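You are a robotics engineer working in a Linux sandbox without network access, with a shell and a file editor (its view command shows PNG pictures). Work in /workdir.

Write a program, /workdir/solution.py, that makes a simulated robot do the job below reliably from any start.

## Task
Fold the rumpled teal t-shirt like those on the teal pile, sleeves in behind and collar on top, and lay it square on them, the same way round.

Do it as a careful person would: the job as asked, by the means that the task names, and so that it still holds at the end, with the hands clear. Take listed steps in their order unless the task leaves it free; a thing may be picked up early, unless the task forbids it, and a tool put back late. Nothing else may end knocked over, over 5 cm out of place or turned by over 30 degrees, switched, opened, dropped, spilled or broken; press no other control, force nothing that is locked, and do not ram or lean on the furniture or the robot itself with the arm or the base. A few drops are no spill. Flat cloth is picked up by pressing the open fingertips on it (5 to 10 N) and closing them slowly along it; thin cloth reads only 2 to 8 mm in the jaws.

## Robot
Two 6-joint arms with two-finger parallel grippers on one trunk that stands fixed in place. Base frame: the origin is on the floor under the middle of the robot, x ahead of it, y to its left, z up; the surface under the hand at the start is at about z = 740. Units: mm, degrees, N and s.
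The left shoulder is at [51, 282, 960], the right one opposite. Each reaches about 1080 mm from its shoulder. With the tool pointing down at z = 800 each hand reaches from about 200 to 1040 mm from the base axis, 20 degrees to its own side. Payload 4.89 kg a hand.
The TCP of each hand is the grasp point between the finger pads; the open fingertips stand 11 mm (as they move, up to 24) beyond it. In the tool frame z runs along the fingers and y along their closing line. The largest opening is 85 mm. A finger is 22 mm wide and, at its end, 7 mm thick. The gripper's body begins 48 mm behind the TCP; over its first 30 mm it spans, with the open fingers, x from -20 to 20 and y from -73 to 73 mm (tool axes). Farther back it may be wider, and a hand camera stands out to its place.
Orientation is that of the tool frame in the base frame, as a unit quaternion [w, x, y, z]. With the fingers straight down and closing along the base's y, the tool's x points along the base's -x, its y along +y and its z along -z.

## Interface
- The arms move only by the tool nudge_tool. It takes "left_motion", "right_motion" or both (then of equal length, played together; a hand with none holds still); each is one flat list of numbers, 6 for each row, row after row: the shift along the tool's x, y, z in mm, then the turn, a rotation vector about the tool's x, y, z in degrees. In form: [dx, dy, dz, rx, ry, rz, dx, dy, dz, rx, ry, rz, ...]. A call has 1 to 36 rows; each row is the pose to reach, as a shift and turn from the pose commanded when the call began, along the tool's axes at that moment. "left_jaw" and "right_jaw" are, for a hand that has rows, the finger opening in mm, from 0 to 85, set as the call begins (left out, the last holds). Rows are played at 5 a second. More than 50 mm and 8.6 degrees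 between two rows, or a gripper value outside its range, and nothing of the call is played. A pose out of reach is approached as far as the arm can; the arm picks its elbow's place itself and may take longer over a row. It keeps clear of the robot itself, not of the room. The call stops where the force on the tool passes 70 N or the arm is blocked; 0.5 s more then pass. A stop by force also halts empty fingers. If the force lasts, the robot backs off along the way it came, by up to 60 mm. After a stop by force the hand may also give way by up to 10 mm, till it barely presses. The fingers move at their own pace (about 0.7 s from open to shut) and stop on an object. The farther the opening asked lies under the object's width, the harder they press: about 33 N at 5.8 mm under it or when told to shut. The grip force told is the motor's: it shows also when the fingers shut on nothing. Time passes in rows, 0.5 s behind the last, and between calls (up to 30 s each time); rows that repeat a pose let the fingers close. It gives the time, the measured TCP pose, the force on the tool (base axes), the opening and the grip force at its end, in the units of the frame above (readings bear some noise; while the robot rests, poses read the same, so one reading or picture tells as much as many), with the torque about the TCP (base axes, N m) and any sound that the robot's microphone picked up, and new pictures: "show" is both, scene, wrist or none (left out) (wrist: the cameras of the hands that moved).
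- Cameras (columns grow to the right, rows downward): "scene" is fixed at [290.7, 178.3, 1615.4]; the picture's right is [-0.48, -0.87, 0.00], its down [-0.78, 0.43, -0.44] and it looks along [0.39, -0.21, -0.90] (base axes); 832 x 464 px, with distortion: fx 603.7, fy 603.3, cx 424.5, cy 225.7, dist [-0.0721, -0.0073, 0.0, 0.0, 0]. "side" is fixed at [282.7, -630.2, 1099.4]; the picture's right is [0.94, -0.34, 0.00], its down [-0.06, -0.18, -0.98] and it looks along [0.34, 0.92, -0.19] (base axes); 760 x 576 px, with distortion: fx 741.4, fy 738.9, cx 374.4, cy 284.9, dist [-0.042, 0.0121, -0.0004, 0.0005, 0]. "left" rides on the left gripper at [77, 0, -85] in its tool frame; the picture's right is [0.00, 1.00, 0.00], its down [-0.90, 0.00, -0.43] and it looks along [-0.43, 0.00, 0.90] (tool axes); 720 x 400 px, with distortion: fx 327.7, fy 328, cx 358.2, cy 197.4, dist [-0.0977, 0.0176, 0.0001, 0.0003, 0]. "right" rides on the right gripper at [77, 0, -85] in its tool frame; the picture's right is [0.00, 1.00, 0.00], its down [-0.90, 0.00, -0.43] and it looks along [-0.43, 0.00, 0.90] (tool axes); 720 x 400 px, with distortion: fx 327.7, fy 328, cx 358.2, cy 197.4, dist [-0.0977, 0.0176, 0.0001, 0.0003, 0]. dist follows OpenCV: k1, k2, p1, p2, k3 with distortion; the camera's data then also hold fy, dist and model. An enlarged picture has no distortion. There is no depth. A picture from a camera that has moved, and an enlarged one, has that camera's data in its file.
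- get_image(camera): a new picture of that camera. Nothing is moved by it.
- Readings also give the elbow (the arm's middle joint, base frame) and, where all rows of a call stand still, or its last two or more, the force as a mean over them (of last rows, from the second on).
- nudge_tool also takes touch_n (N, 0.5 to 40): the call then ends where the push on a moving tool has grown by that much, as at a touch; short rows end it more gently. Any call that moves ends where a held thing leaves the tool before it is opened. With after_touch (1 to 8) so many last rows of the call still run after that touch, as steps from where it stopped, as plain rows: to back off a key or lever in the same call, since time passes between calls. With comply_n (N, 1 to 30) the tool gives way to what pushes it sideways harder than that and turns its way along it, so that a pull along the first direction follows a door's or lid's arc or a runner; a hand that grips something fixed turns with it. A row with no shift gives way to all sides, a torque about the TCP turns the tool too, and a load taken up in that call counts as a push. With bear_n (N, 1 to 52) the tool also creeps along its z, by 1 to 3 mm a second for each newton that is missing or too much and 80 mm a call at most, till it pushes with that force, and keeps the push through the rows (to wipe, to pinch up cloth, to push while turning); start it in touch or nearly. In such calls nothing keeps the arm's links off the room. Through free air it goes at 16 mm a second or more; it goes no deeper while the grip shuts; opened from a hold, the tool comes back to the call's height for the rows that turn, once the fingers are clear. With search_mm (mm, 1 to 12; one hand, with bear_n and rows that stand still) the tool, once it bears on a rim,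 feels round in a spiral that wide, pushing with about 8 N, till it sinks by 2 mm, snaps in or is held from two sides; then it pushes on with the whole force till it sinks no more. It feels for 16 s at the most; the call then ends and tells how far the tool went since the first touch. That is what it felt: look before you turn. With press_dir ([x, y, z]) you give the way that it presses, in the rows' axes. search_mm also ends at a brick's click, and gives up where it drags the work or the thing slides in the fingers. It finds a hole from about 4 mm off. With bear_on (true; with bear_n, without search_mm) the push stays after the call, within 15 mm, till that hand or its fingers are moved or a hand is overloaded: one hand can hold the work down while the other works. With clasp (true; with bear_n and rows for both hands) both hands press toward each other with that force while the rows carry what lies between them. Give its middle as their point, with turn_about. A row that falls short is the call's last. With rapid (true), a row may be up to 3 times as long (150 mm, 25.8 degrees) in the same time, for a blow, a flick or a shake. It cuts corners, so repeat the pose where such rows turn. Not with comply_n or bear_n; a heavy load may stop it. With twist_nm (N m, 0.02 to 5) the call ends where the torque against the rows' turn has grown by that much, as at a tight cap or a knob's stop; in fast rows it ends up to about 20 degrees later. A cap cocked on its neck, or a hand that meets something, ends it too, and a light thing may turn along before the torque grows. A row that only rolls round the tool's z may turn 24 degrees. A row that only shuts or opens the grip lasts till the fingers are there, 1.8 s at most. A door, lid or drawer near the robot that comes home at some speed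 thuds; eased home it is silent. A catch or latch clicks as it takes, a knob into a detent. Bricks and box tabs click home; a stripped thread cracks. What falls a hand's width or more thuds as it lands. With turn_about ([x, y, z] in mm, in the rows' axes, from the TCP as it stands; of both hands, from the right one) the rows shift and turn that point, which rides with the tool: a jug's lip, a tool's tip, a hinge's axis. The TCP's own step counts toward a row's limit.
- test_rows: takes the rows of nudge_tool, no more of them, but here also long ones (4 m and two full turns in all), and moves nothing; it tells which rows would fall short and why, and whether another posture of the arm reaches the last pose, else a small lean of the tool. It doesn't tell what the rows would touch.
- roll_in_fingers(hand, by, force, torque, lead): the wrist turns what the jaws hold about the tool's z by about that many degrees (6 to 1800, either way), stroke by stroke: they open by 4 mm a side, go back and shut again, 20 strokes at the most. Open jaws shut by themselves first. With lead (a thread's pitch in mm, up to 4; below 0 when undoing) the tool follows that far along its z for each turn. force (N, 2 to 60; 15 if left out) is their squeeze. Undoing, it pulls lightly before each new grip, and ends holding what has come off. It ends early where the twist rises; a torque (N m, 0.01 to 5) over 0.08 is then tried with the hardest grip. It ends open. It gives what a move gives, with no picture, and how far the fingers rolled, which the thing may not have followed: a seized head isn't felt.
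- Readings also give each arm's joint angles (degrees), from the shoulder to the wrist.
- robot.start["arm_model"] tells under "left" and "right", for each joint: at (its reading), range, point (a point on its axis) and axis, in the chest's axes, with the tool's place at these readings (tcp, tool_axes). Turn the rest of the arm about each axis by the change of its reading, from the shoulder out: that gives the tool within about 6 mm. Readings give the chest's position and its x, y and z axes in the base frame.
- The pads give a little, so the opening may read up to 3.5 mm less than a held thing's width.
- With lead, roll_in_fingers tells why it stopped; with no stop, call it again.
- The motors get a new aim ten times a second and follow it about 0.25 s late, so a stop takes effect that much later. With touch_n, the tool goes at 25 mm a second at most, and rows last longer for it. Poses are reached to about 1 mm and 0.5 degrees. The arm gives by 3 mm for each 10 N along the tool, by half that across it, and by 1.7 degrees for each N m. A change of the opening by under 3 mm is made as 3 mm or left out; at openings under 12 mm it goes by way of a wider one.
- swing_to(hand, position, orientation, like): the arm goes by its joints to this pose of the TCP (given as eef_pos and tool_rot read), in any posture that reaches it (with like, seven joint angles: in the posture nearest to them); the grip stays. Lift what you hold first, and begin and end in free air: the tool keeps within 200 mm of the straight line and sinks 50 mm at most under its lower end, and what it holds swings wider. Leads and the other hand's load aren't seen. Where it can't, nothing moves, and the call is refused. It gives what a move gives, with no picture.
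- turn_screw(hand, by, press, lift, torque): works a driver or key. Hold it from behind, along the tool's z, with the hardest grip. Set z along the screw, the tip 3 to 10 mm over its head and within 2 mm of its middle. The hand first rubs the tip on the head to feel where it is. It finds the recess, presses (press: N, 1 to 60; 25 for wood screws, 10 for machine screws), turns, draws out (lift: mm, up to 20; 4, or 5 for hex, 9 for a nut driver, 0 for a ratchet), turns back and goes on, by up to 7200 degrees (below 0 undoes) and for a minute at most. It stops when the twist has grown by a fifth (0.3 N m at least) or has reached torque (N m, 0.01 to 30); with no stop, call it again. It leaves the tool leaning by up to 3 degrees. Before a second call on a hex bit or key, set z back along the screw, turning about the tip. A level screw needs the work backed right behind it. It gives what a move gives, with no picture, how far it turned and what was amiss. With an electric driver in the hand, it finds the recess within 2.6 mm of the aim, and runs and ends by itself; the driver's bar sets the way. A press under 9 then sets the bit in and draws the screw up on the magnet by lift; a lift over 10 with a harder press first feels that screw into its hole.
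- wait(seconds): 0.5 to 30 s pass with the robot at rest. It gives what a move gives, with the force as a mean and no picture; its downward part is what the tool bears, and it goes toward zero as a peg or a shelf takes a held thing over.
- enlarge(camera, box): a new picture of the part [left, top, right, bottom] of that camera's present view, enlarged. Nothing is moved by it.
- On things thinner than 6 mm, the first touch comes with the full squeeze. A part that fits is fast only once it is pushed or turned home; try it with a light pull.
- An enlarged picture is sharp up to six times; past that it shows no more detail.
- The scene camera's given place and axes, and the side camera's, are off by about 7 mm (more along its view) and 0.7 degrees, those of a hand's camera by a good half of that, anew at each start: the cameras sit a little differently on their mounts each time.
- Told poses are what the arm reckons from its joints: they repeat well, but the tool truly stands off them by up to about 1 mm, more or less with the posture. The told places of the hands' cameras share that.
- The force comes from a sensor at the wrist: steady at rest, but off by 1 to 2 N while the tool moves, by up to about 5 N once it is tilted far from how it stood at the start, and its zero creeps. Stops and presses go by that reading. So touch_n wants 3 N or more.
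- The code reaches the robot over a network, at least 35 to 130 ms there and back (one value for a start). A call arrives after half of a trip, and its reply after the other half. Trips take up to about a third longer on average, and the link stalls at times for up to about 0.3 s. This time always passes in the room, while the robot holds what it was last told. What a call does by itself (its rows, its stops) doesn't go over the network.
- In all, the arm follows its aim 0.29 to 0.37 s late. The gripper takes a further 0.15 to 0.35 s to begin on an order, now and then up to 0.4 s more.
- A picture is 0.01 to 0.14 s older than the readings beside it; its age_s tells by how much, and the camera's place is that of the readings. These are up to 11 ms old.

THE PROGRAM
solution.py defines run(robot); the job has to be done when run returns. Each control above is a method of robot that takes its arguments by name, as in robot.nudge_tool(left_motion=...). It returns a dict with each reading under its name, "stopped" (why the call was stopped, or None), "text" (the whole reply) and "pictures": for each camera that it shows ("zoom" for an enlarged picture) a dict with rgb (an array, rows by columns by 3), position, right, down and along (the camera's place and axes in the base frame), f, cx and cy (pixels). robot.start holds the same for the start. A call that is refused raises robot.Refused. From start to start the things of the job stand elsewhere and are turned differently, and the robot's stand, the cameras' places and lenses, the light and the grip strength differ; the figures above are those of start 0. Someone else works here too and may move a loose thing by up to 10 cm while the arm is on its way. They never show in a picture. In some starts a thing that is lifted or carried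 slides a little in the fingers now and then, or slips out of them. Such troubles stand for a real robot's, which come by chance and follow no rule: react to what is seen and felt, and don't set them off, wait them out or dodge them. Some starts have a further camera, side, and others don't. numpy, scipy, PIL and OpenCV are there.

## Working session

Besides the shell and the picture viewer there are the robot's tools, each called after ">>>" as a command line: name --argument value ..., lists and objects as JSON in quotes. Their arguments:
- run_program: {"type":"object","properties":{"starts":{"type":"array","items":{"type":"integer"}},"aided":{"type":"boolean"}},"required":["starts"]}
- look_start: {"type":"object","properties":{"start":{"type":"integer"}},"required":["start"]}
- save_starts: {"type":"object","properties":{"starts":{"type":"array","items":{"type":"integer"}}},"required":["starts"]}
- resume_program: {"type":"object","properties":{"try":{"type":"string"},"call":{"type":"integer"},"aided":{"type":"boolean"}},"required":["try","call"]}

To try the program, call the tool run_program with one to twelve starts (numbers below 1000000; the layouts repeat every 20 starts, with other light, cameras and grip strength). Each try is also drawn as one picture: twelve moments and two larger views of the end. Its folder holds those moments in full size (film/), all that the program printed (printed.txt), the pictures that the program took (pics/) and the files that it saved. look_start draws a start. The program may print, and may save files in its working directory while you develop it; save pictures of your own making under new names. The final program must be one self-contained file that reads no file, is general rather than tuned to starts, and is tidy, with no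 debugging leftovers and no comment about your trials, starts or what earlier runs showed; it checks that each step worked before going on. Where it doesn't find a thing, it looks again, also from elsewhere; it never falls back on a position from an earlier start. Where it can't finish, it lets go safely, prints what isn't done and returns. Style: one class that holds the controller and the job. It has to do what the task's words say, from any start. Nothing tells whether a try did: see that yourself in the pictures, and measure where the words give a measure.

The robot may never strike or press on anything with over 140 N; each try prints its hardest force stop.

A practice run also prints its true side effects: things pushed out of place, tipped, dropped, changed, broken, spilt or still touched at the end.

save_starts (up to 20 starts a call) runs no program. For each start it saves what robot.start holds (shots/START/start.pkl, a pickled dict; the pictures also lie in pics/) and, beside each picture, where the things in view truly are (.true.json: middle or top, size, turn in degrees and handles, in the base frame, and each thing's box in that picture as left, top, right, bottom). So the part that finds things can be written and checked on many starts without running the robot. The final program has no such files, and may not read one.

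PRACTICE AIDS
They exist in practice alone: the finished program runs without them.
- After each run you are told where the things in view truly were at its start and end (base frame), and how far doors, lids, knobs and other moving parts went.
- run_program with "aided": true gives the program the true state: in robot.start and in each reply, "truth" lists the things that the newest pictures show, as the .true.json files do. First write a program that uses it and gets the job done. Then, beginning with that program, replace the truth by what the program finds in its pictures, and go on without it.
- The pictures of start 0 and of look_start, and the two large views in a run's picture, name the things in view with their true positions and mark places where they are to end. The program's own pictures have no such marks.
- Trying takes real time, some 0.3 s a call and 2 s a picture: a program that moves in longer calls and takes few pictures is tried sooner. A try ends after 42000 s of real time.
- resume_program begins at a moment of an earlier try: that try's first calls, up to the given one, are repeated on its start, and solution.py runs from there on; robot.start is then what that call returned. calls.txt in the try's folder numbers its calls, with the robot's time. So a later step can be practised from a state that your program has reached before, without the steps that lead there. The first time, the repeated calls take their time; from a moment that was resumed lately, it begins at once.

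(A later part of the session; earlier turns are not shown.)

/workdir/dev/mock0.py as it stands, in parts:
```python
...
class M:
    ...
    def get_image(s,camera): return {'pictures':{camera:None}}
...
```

View /workdir/view/b.png

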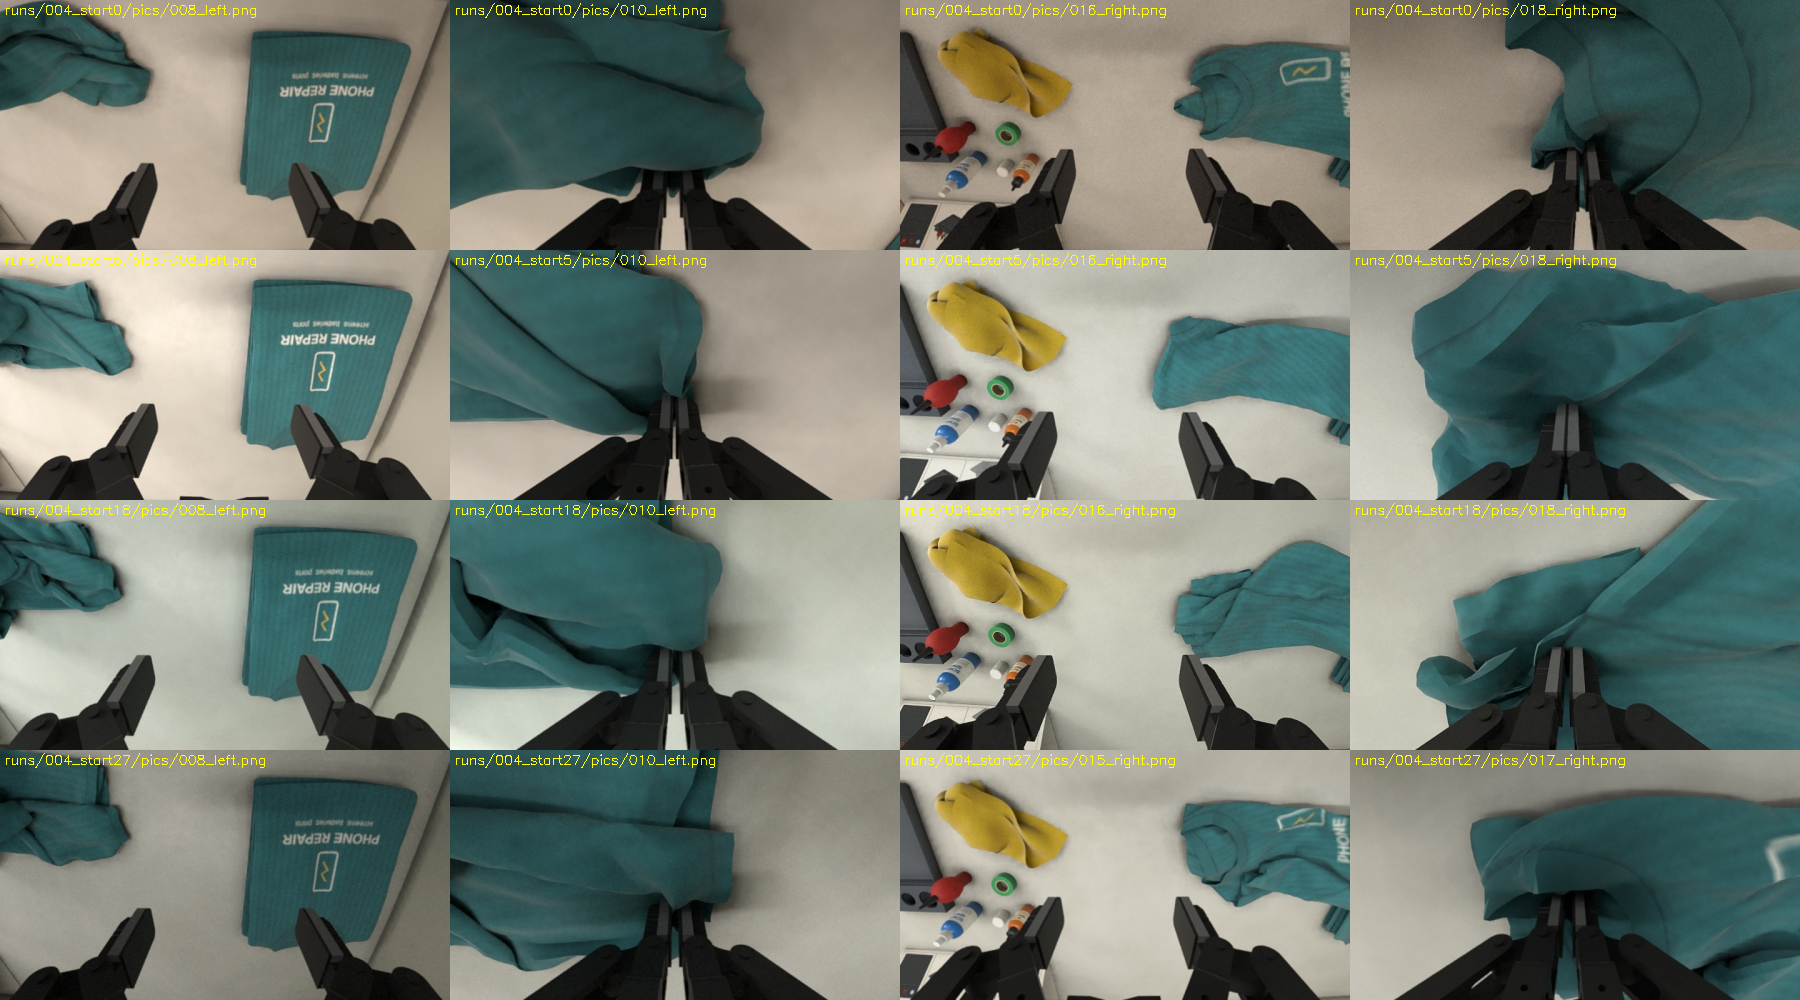

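```bash
cd /workdir; ls; ls runs dev tools; cat dev/lib0.py; cat dev/mock0.py
```

```text
dev
pics
runs
shots
solution.py
start0
tools
view
dev:
__pycache__
lib0.py
mock0.py
t0

runs:
002_start4
003_start4
004_start0
004_start18
004_start19
004_start20
004_start25
004_start27
004_start28
004_start29
004_start5
004_start7
004_start8
004_start9

tools:
geo.py
sheet.py
import time, json
import numpy as np, cv2
from scipy.spatial.transform import Rotation as Rot
H=('left','right')
DOWN=np.array([[-1.,0,0],[0,1,0],[0,0,-1]])
def rz(a): return Rot.from_euler('z',a,degrees=True).as_matrix()
def frame(z,x):
    z=np.array(z,float); z/=np.linalg.norm(z); x=np.array(x,float); x-=z*(x@z); x/=np.linalg.norm(x)
    return np.stack([x,np.cross(z,x),z],1)
class Bot:
    def __init__(s,robot):
        s.r=robot; s.last=robot.start; s.t0=time.time()
    def log(s,*a): print('[%.0f|%.1f]'%(time.time()-s.t0,s.last['t']),*a,flush=True)
    def pose(s,h):
        q=s.last[h+'_tool_rot']
        return np.array(s.last[h+'_eef_pos'],float),Rot.from_quat([q[1],q[2],q[3],q[0]]).as_matrix()
    def state(s):
        L=s.last
        return ' '.join('%s p%s F%s w%s'%(h[0],L[h+'_eef_pos'],L[h+'_contact_force'],L[h+'_grip_width']) for h in H)+' stop=%s'%L['stopped']
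    def play(s,paths,jaws={},**kw):
        n=max(len(p) for p in paths.values())
        for i in range(0,n,36):
            a={}
            for h,path in paths.items():
                path=list(path)+[path[-1]]*(n-len(path))
                p0,R0=s.pose(h); rows=[]
                for p,R in path[i:i+36]:
                    rows+=list(R0.T@(p-p0))+list(Rot.from_matrix(R0.T@R).as_rotvec(degrees=True))
                a[h+'_motion']=[round(float(v),2) for v in rows]
                if h in jaws and i==0: a[h+'_jaw']=jaws[h]
            s.last=s.r.nudge_tool(**a,**kw)
            if s.last['stopped']: break
        s.log(s.state())
        return s.last
    def go(s,*ways,step=45,turn=7.5,jaws={},hold=0,**kw):
        cur={h:s.pose(h) for h in H}; hands=[h for h in H if any(h in w for w in ways)]
        paths={h:[] for h in hands}
        for w in ways:
            seg={}
            for h in hands:
                p0,R0=cur[h]; p,R=w.get(h,(p0,R0))
                p=p0 if p is None else np.array(p,float); R=R0 if R is None else R
                seg[h]=(p0,R0,p,Rot.from_matrix(R0.T@R).as_rotvec()); cur[h]=(p,R)
            n=max(1,max(int(np.ceil(max(np.linalg.norm(p-p0)/step,np.degrees(np.linalg.norm(v))/turn))) for p0,R0,p,v in seg.values()))
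            for h,(p0,R0,p,v) in seg.items():
                paths[h]+=[(p0+(p-p0)*k/n,R0@Rot.from_rotvec(v*k/n).as_matrix()) for k in range(1,n+1)]
        for h in hands: paths[h]+=[paths[h][-1]]*hold
        return s.play(paths,jaws,**kw)
    def jaw(s,jaws,n=5,**kw):
        return s.play({h:[s.pose(h)]*n for h in jaws},jaws,**kw)
    def pic(s,c):
        r=s.r.get_image(camera=c); s.last={**s.last,**r}
        if 'truth' in s.last: s.log([ {k:v for k,v in t.items() if k!='box'} for t in s.last['truth'] if t['name']=='teal t-shirt'])
        return s.last['pictures'][c]

BASE={'left':np.array([60.,420,960]),'right':np.array([60.,-420,960])}
SIDE={'left':-1,'right':1}
def arm(h,p,R):
    """wrist points and the stretch of the arm"""
    z=R[:,2]; W=np.array(p,float)-242*z; d=W-BASE[h]; r=np.hypot(d[0],d[1])
    psi=np.arctan2(d[1],d[0])-SIDE[h]*np.arcsin(min(1,134/r))
    n=np.array([-np.sin(psi),np.cos(psi),0]); a5=np.cross(z,n); a5/=np.linalg.norm(a5)
    W1=W-100*a5-SIDE[h]*134*n
    return dict(W=W,W1=W1,n=n,reach=np.linalg.norm(W1-BASE[h]),wall=max(W1[1]-SIDE[h]*60*n[1],W[1])+48)
def orient(h,p,tilt=0,yaw=0,az=None):
    d=np.array(p,float)-BASE[h]
    a=np.arctan2(d[1],d[0]) if az is None else np.radians(az)
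    ax=np.array([np.sin(a),-np.cos(a),0])
    return Rot.from_rotvec(ax*np.radians(tilt)).as_matrix()@rz(yaw)@DOWN
def fit(h,p,yaw=0,lo=0,az=None):
    best=None
    for t in range(int(lo),121,3):
        R=orient(h,p,t,yaw,az); r=arm(h,p,R)['reach']
        if r<795: return (np.array(p,float),R)
        if best is None or r<best[0]: best=(r,R)
    print('far',h,p,best[0]); return (np.array(p,float),best[1])
import sys,os,pickle,json,runpy
sys.path.insert(0,'/workdir/dev')
from lib0 import *
class M:
    def __init__(s):
        s.start=pickle.load(open('/workdir/shots/0/start.pkl','rb')); s.start['truth']=json.load(open('/workdir/shots/0/pics/000_scene.true.json'))['things']
        s.d=dict(s.start); s.d['t']=0
    def nudge_tool(s,**k):
        n=0
        for h in H:
            if h+'_motion' in k:
                q=s.d[h+'_tool_rot']; R0=Rot.from_quat([*q[1:],q[0]]).as_matrix(); p0=np.array(s.d[h+'_eef_pos']); pp,RR=p0,R0
                rows=np.reshape(k[h+'_motion'],(-1,6)); n=len(rows); m=3 if k.get('rapid') else 1
                for r in rows:
                    p=p0+R0@r[:3]; R=R0@Rot.from_rotvec(r[3:],degrees=True).as_matrix()
                    assert np.linalg.norm(p-pp)<50*m and np.degrees(Rot.from_matrix(RR.T@R).magnitude())<8.6*m
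                    a=arm(h,p,R); pp,RR=p,R
                    if a['reach']>815 or (h=='left' and a['wall']>615) or a['W1'][2]<810: print('   !!',h,p.round(),round(a['reach']),round(a['wall']),a['W1'].round())
                q=Rot.from_matrix(R).as_quat(); s.d[h+'_eef_pos']=p.round(1).tolist(); s.d[h+'_tool_rot']=[q[3],*q[:3]]
        s.d['t']+=n*.2+.6
        hi=max(H,key=lambda h:s.d[h+'_eef_pos'][2]); p=np.array(s.d[hi+'_eef_pos'])
        if p[2]>1450: s.d['truth']=[dict(s.d['truth'][0],own_corners=[(p-[0,0,d]).tolist() for d in (570,560,300 if p[2]<1600 else 830,310)])]
        elif s.d['t']>8: s.d['truth']=[dict(s.d['truth'][0],own_corners=[[600,60,742],[600,0,742],[600,-120,742],[600,0,900]])]
        return dict(s.d)
    def get_image(s,camera): return {'pictures':{camera:None}}
    def enlarge(s,**k): return {}
runpy.run_path('/workdir/solution.py')['run'](M())
```

```bash
cd /workdir; cat solution.py; cat tools/geo.py tools/sheet.py
```

```text
import sys, os, re
sys.path.insert(0,'/workdir/dev')
from lib0 import *
class Late(Exception): pass
VAR={0:dict(),5:dict(w=25),7:dict(bear=True,w=50),8:dict(yaw=90),9:dict(top=True),18:dict(step=45),19:dict(yaw=90,w=25,top=True),
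     20:dict(air=True),25:dict(air=True,w=60),27:dict(step=130,w=30),28:dict(yaw=90,w=60,probe=True),29:dict(top=True,w=50,sleeve=True)}
def run(robot):
    k=int(re.findall(r'\d+',os.getcwd())[-1]); V=dict(w=40,bear=False,yaw=0,top=False,step=85,air=False,probe=False,sleeve=False); V.update(VAR[k])
    f='/workdir/dev/t0'
    if not os.path.exists(f): open(f,'w').write(str(time.time()))
    t0=float(open(f).read()); print('begun after',time.time()-t0,V)
    b=Bot(robot); play=b.play
    def guarded(*a,**kw):
        if time.time()-t0>4500: raise Late()
        return play(*a,**kw)
    b.play=guarded
    try: job(b,robot,V)
    except Late: print('late')
def job(b,robot,V):
    S=dict(step=V['step'],turn=V['step']/6,rapid=V['step']>48); F=dict(step=110,turn=18,rapid=True)
    state={}
    def truth():
        for t in b.last.get('truth',[]):
            if t['name']=='teal t-shirt': state.update(t)
        b.log('T',state['own_corners'],state['neck'],state['lies_open'])
        return np.array(state['own_corners'])
    truth()
    def pinch(h,p,yaw,extra={}):
        w=V['w']; z=740+{25:24,30:23.5,40:23,50:21.5,60:19.5}[w]
        P=fit(h,(p[0],p[1],z),yaw); up=(P[0]+[0,0,70],P[1])
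        b.go({h:up,**extra},{h:(P[0]+[0,0,12],P[1])},{h:P},jaws={h:w},hold=1,show='both',**F)
        if V['bear']: b.jaw({h:0},n=4,bear_n=6,show='both')
        else: b.jaw({h:0},n=4,show='both')
    def side(h,p):
        d=np.array(p)-BASE[h]; return orient(h,p,55,np.degrees(np.arctan2(d[1],d[0])))
    def airgrab(h,p):
        p=np.array(p,float); R=side(h,p); back=R[:,2]*[1,1,0]
        b.go({h:(p-back*200,R)},jaws={h:85},show='both',**F)
        C=truth(); p=C[np.argmin(np.linalg.norm(C-p,axis=1))]+[0,0,15]
        b.go({h:(p+back*8,R)},show='both')
        b.jaw({h:0},n=4,show='both')
    if V['probe']:
        b.go({'left':((600,330,830),DOWN)},jaws={'left':0})
        b.go({'left':((600,330,780),DOWN)},touch_n=10,step=10,hold=0); b.jaw({'left':0},n=3); print(b.last['text'])
        p=b.pose('left')[0]; b.go({'left':(p+[-20,0,0],DOWN)},step=5,show='both'); print(b.last['truth'])
        b.go({'left':((800,200,860),DOWN)},{'left':((800,200,775),DOWN)})
        b.go({'left':((800,200,740),DOWN)},touch_n=8,step=5); b.jaw({'left':0},n=3)
        for w in (20,40,60,85):
            b.go({'left':((800,200,775),DOWN)},jaws={'left':w},hold=3)
            b.go({'left':((800,200,740),DOWN)},touch_n=8,step=5); b.jaw({'left':w},n=3)
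        b.go({'left':((800,200,1000),DOWN)})
    L0=(430,330,1050); lookL=(np.array(L0,float),orient('left',L0,45,-45,az=-50))
    R0=(430,-420,1050); lookR=(np.array(R0,float),orient('right',R0,45,45,az=50))
    g=np.array(state['centre'] if V['top'] else state['neck'],float); g[2]=800 if V['top'] else 772
    b.go({'right':((g[0],g[1],900),DOWN),'left':lookL},jaws={'right':45})
    b.go({'right':(g,DOWN)}); b.jaw({'right':0},n=4)
    if V['air']:
        b.go({'right':fit('right',(g[0],g[1],1000))},{'right':fit('right',(600,-60,1520),30,60)},hold=3,show='both',**S); C=truth(); b.pic('side'); b.pic('left')
        airgrab('left',C[2+np.argmin(np.linalg.norm(C[2:,:2]-[60,420],axis=1))])
        b.go({'right':fit('right',(600,-250,1400),0,20),'left':fit('left',(600,50,1400),-30,55)},**S)
        b.go({'right':fit('right',(450,-420,1300),0,10)},jaws={'right':85},step=40)
        b.go({'left':fit('left',(600,0,1730),-30,90),'right':lookR},hold=4,show='both',**S); C=truth(); b.pic('side')
        p=b.pose('left')[0]; i=2+np.argmin(C[2:,2]); ell=np.linalg.norm(C[i]-p)
        airgrab('right',C[i])
        b.go({'right':fit('right',(560,-60-ell*.48,1520),30,60),'left':fit('left',(560,-60+ell*.48,1520),-30,60)},hold=3,show='both',**S); truth(); b.pic('side')
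        b.go({'right':fit('right',(330,-60-ell*.48,1150),30,20),'left':fit('left',(330,-60+ell*.48,1150),-30,20)},
             {'right':fit('right',(960,-60-ell*.48,830),0,20),'left':fit('left',(960,-60+ell*.48,830),0,20)},show='both',**S); truth(); b.pic('side')
        b.jaw({'left':60,'right':60},n=3)
        b.go({'right':((600,-250,1150),DOWN),'left':((600,150,1150),DOWN)},show='both',**F); truth()
        b.go({'right':((500,-500,1150),DOWN),'left':((550,380,1150),DOWN)},show='both',**F); truth(); b.pic('side')
        return
    b.go({'right':fit('right',(g[0],g[1],1000))},{'right':fit('right',(600,60,1560),30,60)},hold=2,show='both',**S); C=truth(); b.pic('left'); b.pic('side')
    low=C[:,2].min()-25; z=1560-(low-740)
    b.go({'right':fit('right',(600,60,z),30,30)},{'right':fit('right',(560,-260,z-280),0,10),'left':((540,200,1020),DOWN)},show='both',**S); C=truth()
    i=np.argmax(C[:,1]-3*(C[:,2]-740)); pinch('left',C[i]+[0,-22,0],V['yaw']*-1)
    p=b.pose('left')[0]
    b.go({'right':fit('right',(560,-150,1000)),'left':(p+[0,0,150],None)},**S)
    b.go({'right':(b.pose('right')[0]+[0,0,1],None)},{'right':((500,-380,1100),DOWN)},jaws={'right':70},step=45)
    b.go({'left':fit('left',(600,0,1200),0,20),'right':lookR},{'left':fit('left',(600,-120,1700),-35,80)},hold=3,show='both',**S); C=truth(); b.pic('side')
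    p=b.pose('left')[0]; j=np.argmin(C[:,2]); ell=np.linalg.norm(C[j]-p); z=min(1700,740+ell+25); b.log('held',i,'lowest',j,'length',ell)
    b.go({'left':fit('left',(600,-120,z),-35,70)},{'left':fit('left',(580,200,z-280),-20,30),'right':((540,-260,1020),DOWN)},show='both',**S); C=truth()
    j=np.argmin(C[:,1]+3*(C[:,2]-740)); pinch('right',C[j]+[0,22,0],V['yaw'])
    e=(ell-20)*.48
    b.go({'right':fit('right',(600,-60-e,1380),0,20),'left':fit('left',(600,-60+e,1380),0,30,az=20)},hold=3,show='both',**S); truth(); b.pic('side')
    b.go({'right':fit('right',(480,-60-e,1250),0,20),'left':fit('left',(480,-60+e,1250),0,30,az=20)},
         {'right':fit('right',(950,-60-e,880),0,20),'left':fit('left',(950,-60+e,880),0,20)},show='both',**S); truth(); b.pic('side')
    robot.enlarge(camera='scene',box=[0,0,416,464]); robot.enlarge(camera='scene',box=[416,0,832,464])
import numpy as np, cv2, json
def load(path):
    d=json.load(open(path[:-4]+'.json')); d['rgb']=cv2.imread(path)[:,:,::-1].copy(); return d
def project(c,P):
    P=np.asarray(P,float)-np.array(c['position'])
    z=P@np.array(c['along']); x=P@np.array(c['right'])/z; y=P@np.array(c['down'])/z
    k=c.get('dist')
    if k is not None:
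        r2=np.minimum(x*x+y*y,2.5); s=1+k[0]*r2+k[1]*r2*r2+k[4]*r2**3
        x,y=x*s+2*k[2]*x*y+k[3]*(r2+2*x*x), y*s+k[2]*(r2+2*y*y)+2*k[3]*x*y
    u=c['f']*x+c['cx']; v=c.get('fy',c['f'])*y+c['cy']
    u=np.where(z>0,u,-1e4)
    return np.stack([u,v],-1)
def ortho(c,x0,x1,y0,y1,z=740,res=1.5):
    xs=np.arange(x1,x0,-res); ys=np.arange(y1,y0,-res)
    X,Y=np.meshgrid(xs,ys,indexing='ij')
    uv=project(c,np.stack([X,Y,np.full_like(X,z)],-1)).astype(np.float32)
    return cv2.remap(c['rgb'],uv[...,0],uv[...,1],cv2.INTER_CUBIC)
def grid(im,x0,x1,y0,y1,res,step=100):
    im=im.copy()
    for x in range(int(np.ceil(x0/step))*step,int(x1),step):
        r=int((x1-x)/res); cv2.line(im,(0,r),(12,r),(255,255,0),1); cv2.putText(im,str(x),(14,r+4),0,0.4,(255,255,0),1)
        for y in range(int(np.ceil(y0/step))*step,int(y1),step):
            cv2.circle(im,(int((y1-y)/res),r),1,(255,0,0),-1)
    for y in range(int(np.ceil(y0/step))*step,int(y1),step):
        r=int((y1-y)/res); cv2.line(im,(r,0),(r,12),(255,255,0),1); cv2.putText(im,str(y),(r-12,24),0,0.4,(255,255,0),1)
    return im
import sys, cv2, numpy as np
def sheet(files, out, cols=3, w=640, labels=None):
    ims=[]
    for i,f in enumerate(files):
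        im=cv2.imread(f) if isinstance(f,str) else f
        if im is None: im=np.zeros((100,180,3),np.uint8)
        im=cv2.resize(im,(w,int(im.shape[0]*w/im.shape[1])),interpolation=cv2.INTER_AREA)
        lab=labels[i] if labels else (f if isinstance(f,str) else str(i))
        cv2.putText(im,lab[-50:],(4,14),0,0.45,(0,255,255),1)
        ims.append(im)
    h=max(i.shape[0] for i in ims)
    rows=(len(ims)+cols-1)//cols
    S=np.zeros((rows*h,cols*w,3),np.uint8)
    for k,im in enumerate(ims):
        S[(k//cols)*h:(k//cols)*h+im.shape[0],(k%cols)*w:(k%cols+1)*w]=im
    cv2.imwrite(out,S)
if __name__=='__main__':
    sheet(sys.argv[4:],sys.argv[1],int(sys.argv[2]),int(sys.argv[3]))
```

View /workdir/start0/pics/000_scene.png

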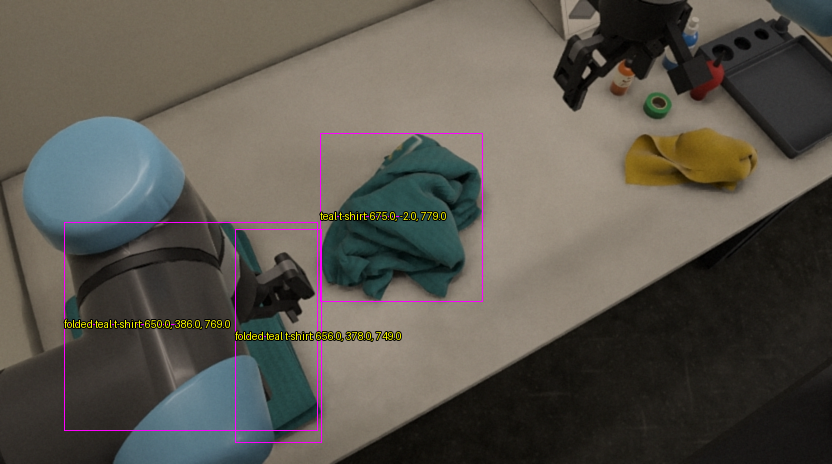

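```bash
cd /workdir; ls runs/004_start20 runs/004_start20/pics | head -80; ls view | head -80; ls shots/0 shots/0/pics; ls runs/004_start0/pics
```

```text
runs/004_start20:
calls.txt
film
film.png
pics
printed.txt
solution.py

runs/004_start20/pics:
000_left.json
000_left.png
000_right.json
000_right.png
000_scene.json
000_scene.png
000_side.json
000_side.png
005_right.json
005_right.png
005_scene.json
005_scene.png
006_side.json
006_side.png
007_left.json
007_left.png
008_left.json
008_left.png
008_scene.json
008_scene.png
009_left.json
009_left.png
009_scene.json
009_scene.png
010_left.json
010_left.png
010_scene.json
010_scene.png
013_left.json
013_left.png
013_right.json
013_right.png
013_scene.json
013_scene.png
014_side.json
014_side.png
015_right.json
015_right.png
015_scene.json
015_scene.png
016_right.json
016_right.png
016_scene.json
016_scene.png
017_right.json
017_right.png
017_scene.json
017_scene.png
018_left.json
018_left.png
018_right.json
018_right.png
018_scene.json
018_scene.png
019_side.json
019_side.png
020_left.json
020_left.png
020_right.json
020_right.png
020_scene.json
020_scene.png
021_side.json
021_side.png
023_left.json
023_left.png
023_right.json
023_right.png
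023_scene.json
023_scene.png
024_left.json
a.png
b.png
shots/0:
pics
start.pkl

shots/0/pics:
000_left.json
000_left.png
000_left.true.json
000_right.json
000_right.png
000_right.true.json
000_scene.json
000_scene.png
000_scene.true.json
000_side.json
000_side.png
000_side.true.json
000_left.json
000_left.png
000_right.json
000_right.png
000_scene.json
000_scene.png
000_side.json
000_side.png
005_right.json
005_right.png
005_scene.json
005_scene.png
006_left.json
006_left.png
007_side.json
007_side.png
008_left.json
008_left.png
008_right.json
008_right.png
008_scene.json
008_scene.png
009_left.json
009_left.png
009_scene.json
009_scene.png
010_left.json
010_left.png
010_scene.json
010_scene.png
014_left.json
014_left.png
014_right.json
014_right.png
014_scene.json
014_scene.png
015_side.json
015_side.png
016_left.json
016_left.png
016_right.json
016_right.png
016_scene.json
016_scene.png
017_right.json
017_right.png
017_scene.json
017_scene.png
018_right.json
018_right.png
018_scene.json
018_scene.png
019_left.json
019_left.png
019_right.json
019_right.png
019_scene.json
019_scene.png
020_side.json
020_side.png
021_left.json
021_left.png
021_right.json
021_right.png
021_scene.json
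021_scene.png
022_side.json
022_side.png
023_zoom.json
023_zoom.png
024_zoom.json
024_zoom.png
```

View /workdir/runs/004_start20/film.png

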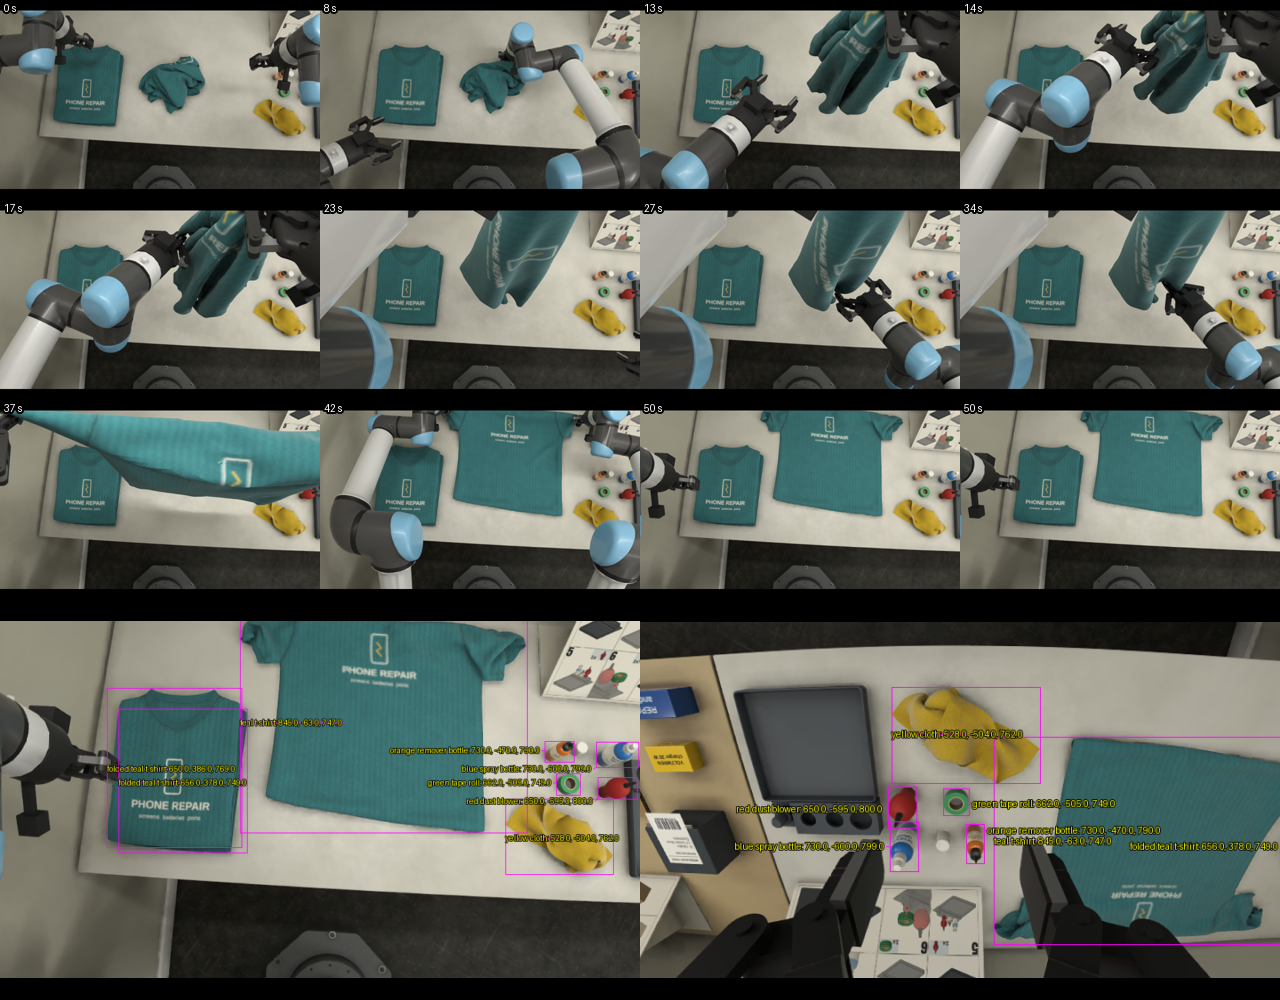

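View /workdir/runs/004_start0/film.png

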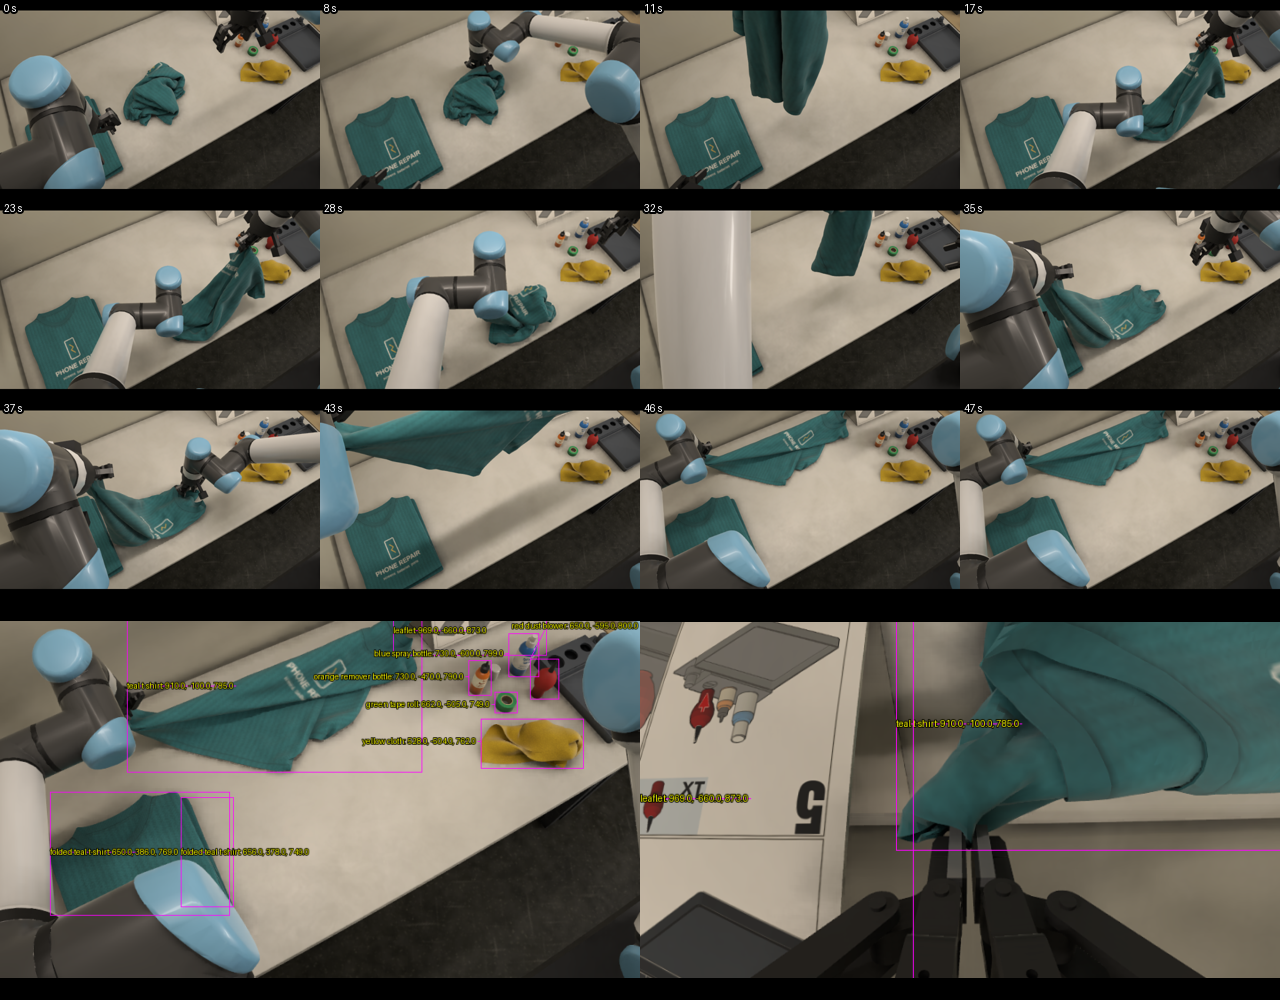

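```bash
cd /workdir; cp solution.py dev/batch1.py; rm -f dev/t0; cat > solution.py <<'E'
import time
def run(robot):
    print('begin',round(time.time()%10000))
    for i in range(6): robot.get_image(camera='left')
    print('end',round(time.time()%10000))
E
grep -h "held\|begun" runs/004_start*/printed.txt | cut -c1-200; head -5 runs/004_start0/calls.txt | cut -c1-200; python3 -c "import time;print(time.time()%10000)"
```

```text
begun after 72.14819145202637 {'w': 40, 'bear': False, 'yaw': 0, 'top': False, 'step': 85, 'air': False, 'probe': False, 'sleeve': False}
[1758|31.8] held 0 lowest 2 length 722.0866014544239
begun after 3.129732847213745 {'w': 40, 'bear': False, 'yaw': 0, 'top': False, 'step': 45, 'air': False, 'probe': False, 'sleeve': False}
[2030|34.9] held 0 lowest 2 length 758.8245185812067
[2760|51.2] l p[598.6, 287.1, 1369.5] F[1.2, 0.4, -2.2] w3.5 r p[606.2, -391.2, 1325.8] F[-0.1, 0.9, 0.1] w0.0 stop=stopped in row 15 (right hand): the held thing left the tool; the commanded pose is 
begun after 3.3758904933929443 {'w': 25, 'bear': False, 'yaw': 90, 'top': True, 'step': 85, 'air': False, 'probe': False, 'sleeve': False}
[2119|32.1] held 3 lowest 1 length 559.9869730627668
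begun after 0.504382848739624 {'w': 40, 'bear': False, 'yaw': 0, 'top': False, 'step': 85, 'air': True, 'probe': False, 'sleeve': False}
begun after 68.47854232788086 {'w': 60, 'bear': False, 'yaw': 0, 'top': False, 'step': 85, 'air': True, 'probe': False, 'sleeve': False}
begun after 0.00010037422180175781 {'w': 30, 'bear': False, 'yaw': 0, 'top': False, 'step': 130, 'air': False, 'probe': False, 'sleeve': False}
[1741|29.0] held 0 lowest 2 length 745.9167379808553
[2323|41.2] l p[588.7, 240.7, 1299.1] F[0.8, 0.3, -1.0] w2.8 r p[583.2, -241.9, 1047.6] F[-0.1, -0.4, -0.7] w0.0 stop=stopped in row 3 (right hand): the held thing left the tool; the commanded pose is
begun after 71.9472541809082 {'w': 60, 'bear': False, 'yaw': 90, 'top': False, 'step': 85, 'air': False, 'probe': True, 'sleeve': False}
[1497|59.2] held 1 lowest 3 length 730.2621104781488
begun after 74.63503789901733 {'w': 50, 'bear': False, 'yaw': 0, 'top': True, 'step': 85, 'air': False, 'probe': False, 'sleeve': True}
[1720|29.0] held 3 lowest 1 length 699.099456443788
begun after 2.180387020111084 {'w': 25, 'bear': False, 'yaw': 0, 'top': False, 'step': 85, 'air': False, 'probe': False, 'sleeve': False}
[1646|29.8] held 0 lowest 2 length 776.6960280573088
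[2061|38.4] l p[587.2, 235.4, 1301.7] F[0.9, 0.2, -0.8] w1.1 r p[604.3, -218.0, 970.3] F[-0.3, 0.1, 0.5] w0.0 stop=stopped in row 4 (right hand): the held thing left the tool; the commanded pose is no
begun after 70.48134350776672 {'w': 50, 'bear': True, 'yaw': 0, 'top': False, 'step': 85, 'air': False, 'probe': False, 'sleeve': False}
[1667|29.9] held 0 lowest 2 length 710.5965170193281
begun after 3.5516631603240967 {'w': 40, 'bear': False, 'yaw': 90, 'top': False, 'step': 85, 'air': False, 'probe': False, 'sleeve': False}
[1686|29.2] held 1 lowest 3 length 693.5161065180822
begun after 69.49579930305481 {'w': 40, 'bear': False, 'yaw': 0, 'top': True, 'step': 85, 'air': False, 'probe': False, 'sleeve': False}
[1973|34.0] held 3 lowest 1 length 709.3626223589737
1 2.5 s nudge_tool
2 3.9 s nudge_tool
3 7.6 s nudge_tool
4 11.0 s nudge_tool
5 11.1 s get_image
2355.91641831398
```

>>> resume_program --try "004_start0" --call 1

```text
start 0: the program ran to its end; ended at 4 s after 6 calls; force stops 0; side effects: none; picture: runs/005_start0/film.png
truly, at the start (base frame, mm): teal t-shirt middle [675.0, -2.0, 779.0], its own corners (two of the hem, then the upper outer ends) [[587.0, 97.0, 742.0], [644.0, 37.0, 742.0], [631.0, -55.0, 741.0], [664.0, 143.0, 741.0]], the middle of its top edge [776.0, -69.0, 742.0], 14% lying open; folded teal t-shirt middle [650.0, 386.0, 769.0], turned -89.0 degrees; folded teal t-shirt middle [656.0, 378.0, 749.0], turned -91.0 degrees
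truly, at the end (base frame, mm): teal t-shirt middle [675.0, -2.0, 779.0], its own corners (two of the hem, then the upper outer ends) [[587.0, 97.0, 742.0], [644.0, 37.0, 742.0], [631.0, -55.0, 741.0], [664.0, 143.0, 741.0]], the middle of its top edge [776.0, -69.0, 742.0], 14% lying open; folded teal t-shirt middle [650.0, 386.0, 769.0], turned -89.0 degrees; folded teal t-shirt middle [656.0, 378.0, 749.0], turned -91.0 degrees; orange remover bottle middle [730.0, -470.0, 790.0], turned -90.0 degrees
begin 2411
end 2421
```

>>> resume_program --try "004_start5" --call 1

```text
start 5: the program ran to its end; ended at 4 s after 6 calls; force stops 0; side effects: none; picture: runs/006_start5/film.png
truly, at the start (base frame, mm): teal t-shirt middle [593.0, -7.0, 779.0], its own corners (two of the hem, then the upper outer ends) [[461.0, 0.0, 742.0], [543.0, -2.0, 742.0], [600.0, -76.0, 741.0], [482.0, 87.0, 741.0]], the middle of its top edge [712.0, 17.0, 742.0], 14% lying open; folded teal t-shirt middle [650.0, 386.0, 769.0], turned -89.0 degrees; folded teal t-shirt middle [656.0, 378.0, 749.0], turned -91.0 degrees; orange remover bottle middle [730.0, -470.0, 790.0], turned -90.0 degrees; yellow cloth middle [528.0, -504.0, 762.0], its own corners [[473.0, -500.0, 741.0], [504.0, -613.0, 741.0], [477.0, -513.0, 794.0], [563.0, -360.0, 741.0]], 26% lying open
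truly, at the end (base frame, mm): teal t-shirt middle [593.0, -7.0, 779.0], its own corners (two of the hem, then the upper outer ends) [[461.0, 0.0, 742.0], [543.0, -2.0, 742.0], [600.0, -76.0, 741.0], [482.0, 87.0, 741.0]], the middle of its top edge [712.0, 17.0, 742.0], 14% lying open; folded teal t-shirt middle [650.0, 386.0, 769.0], turned -89.0 degrees; folded teal t-shirt middle [656.0, 378.0, 749.0], turned -91.0 degrees
begin 2484
end 2492
```

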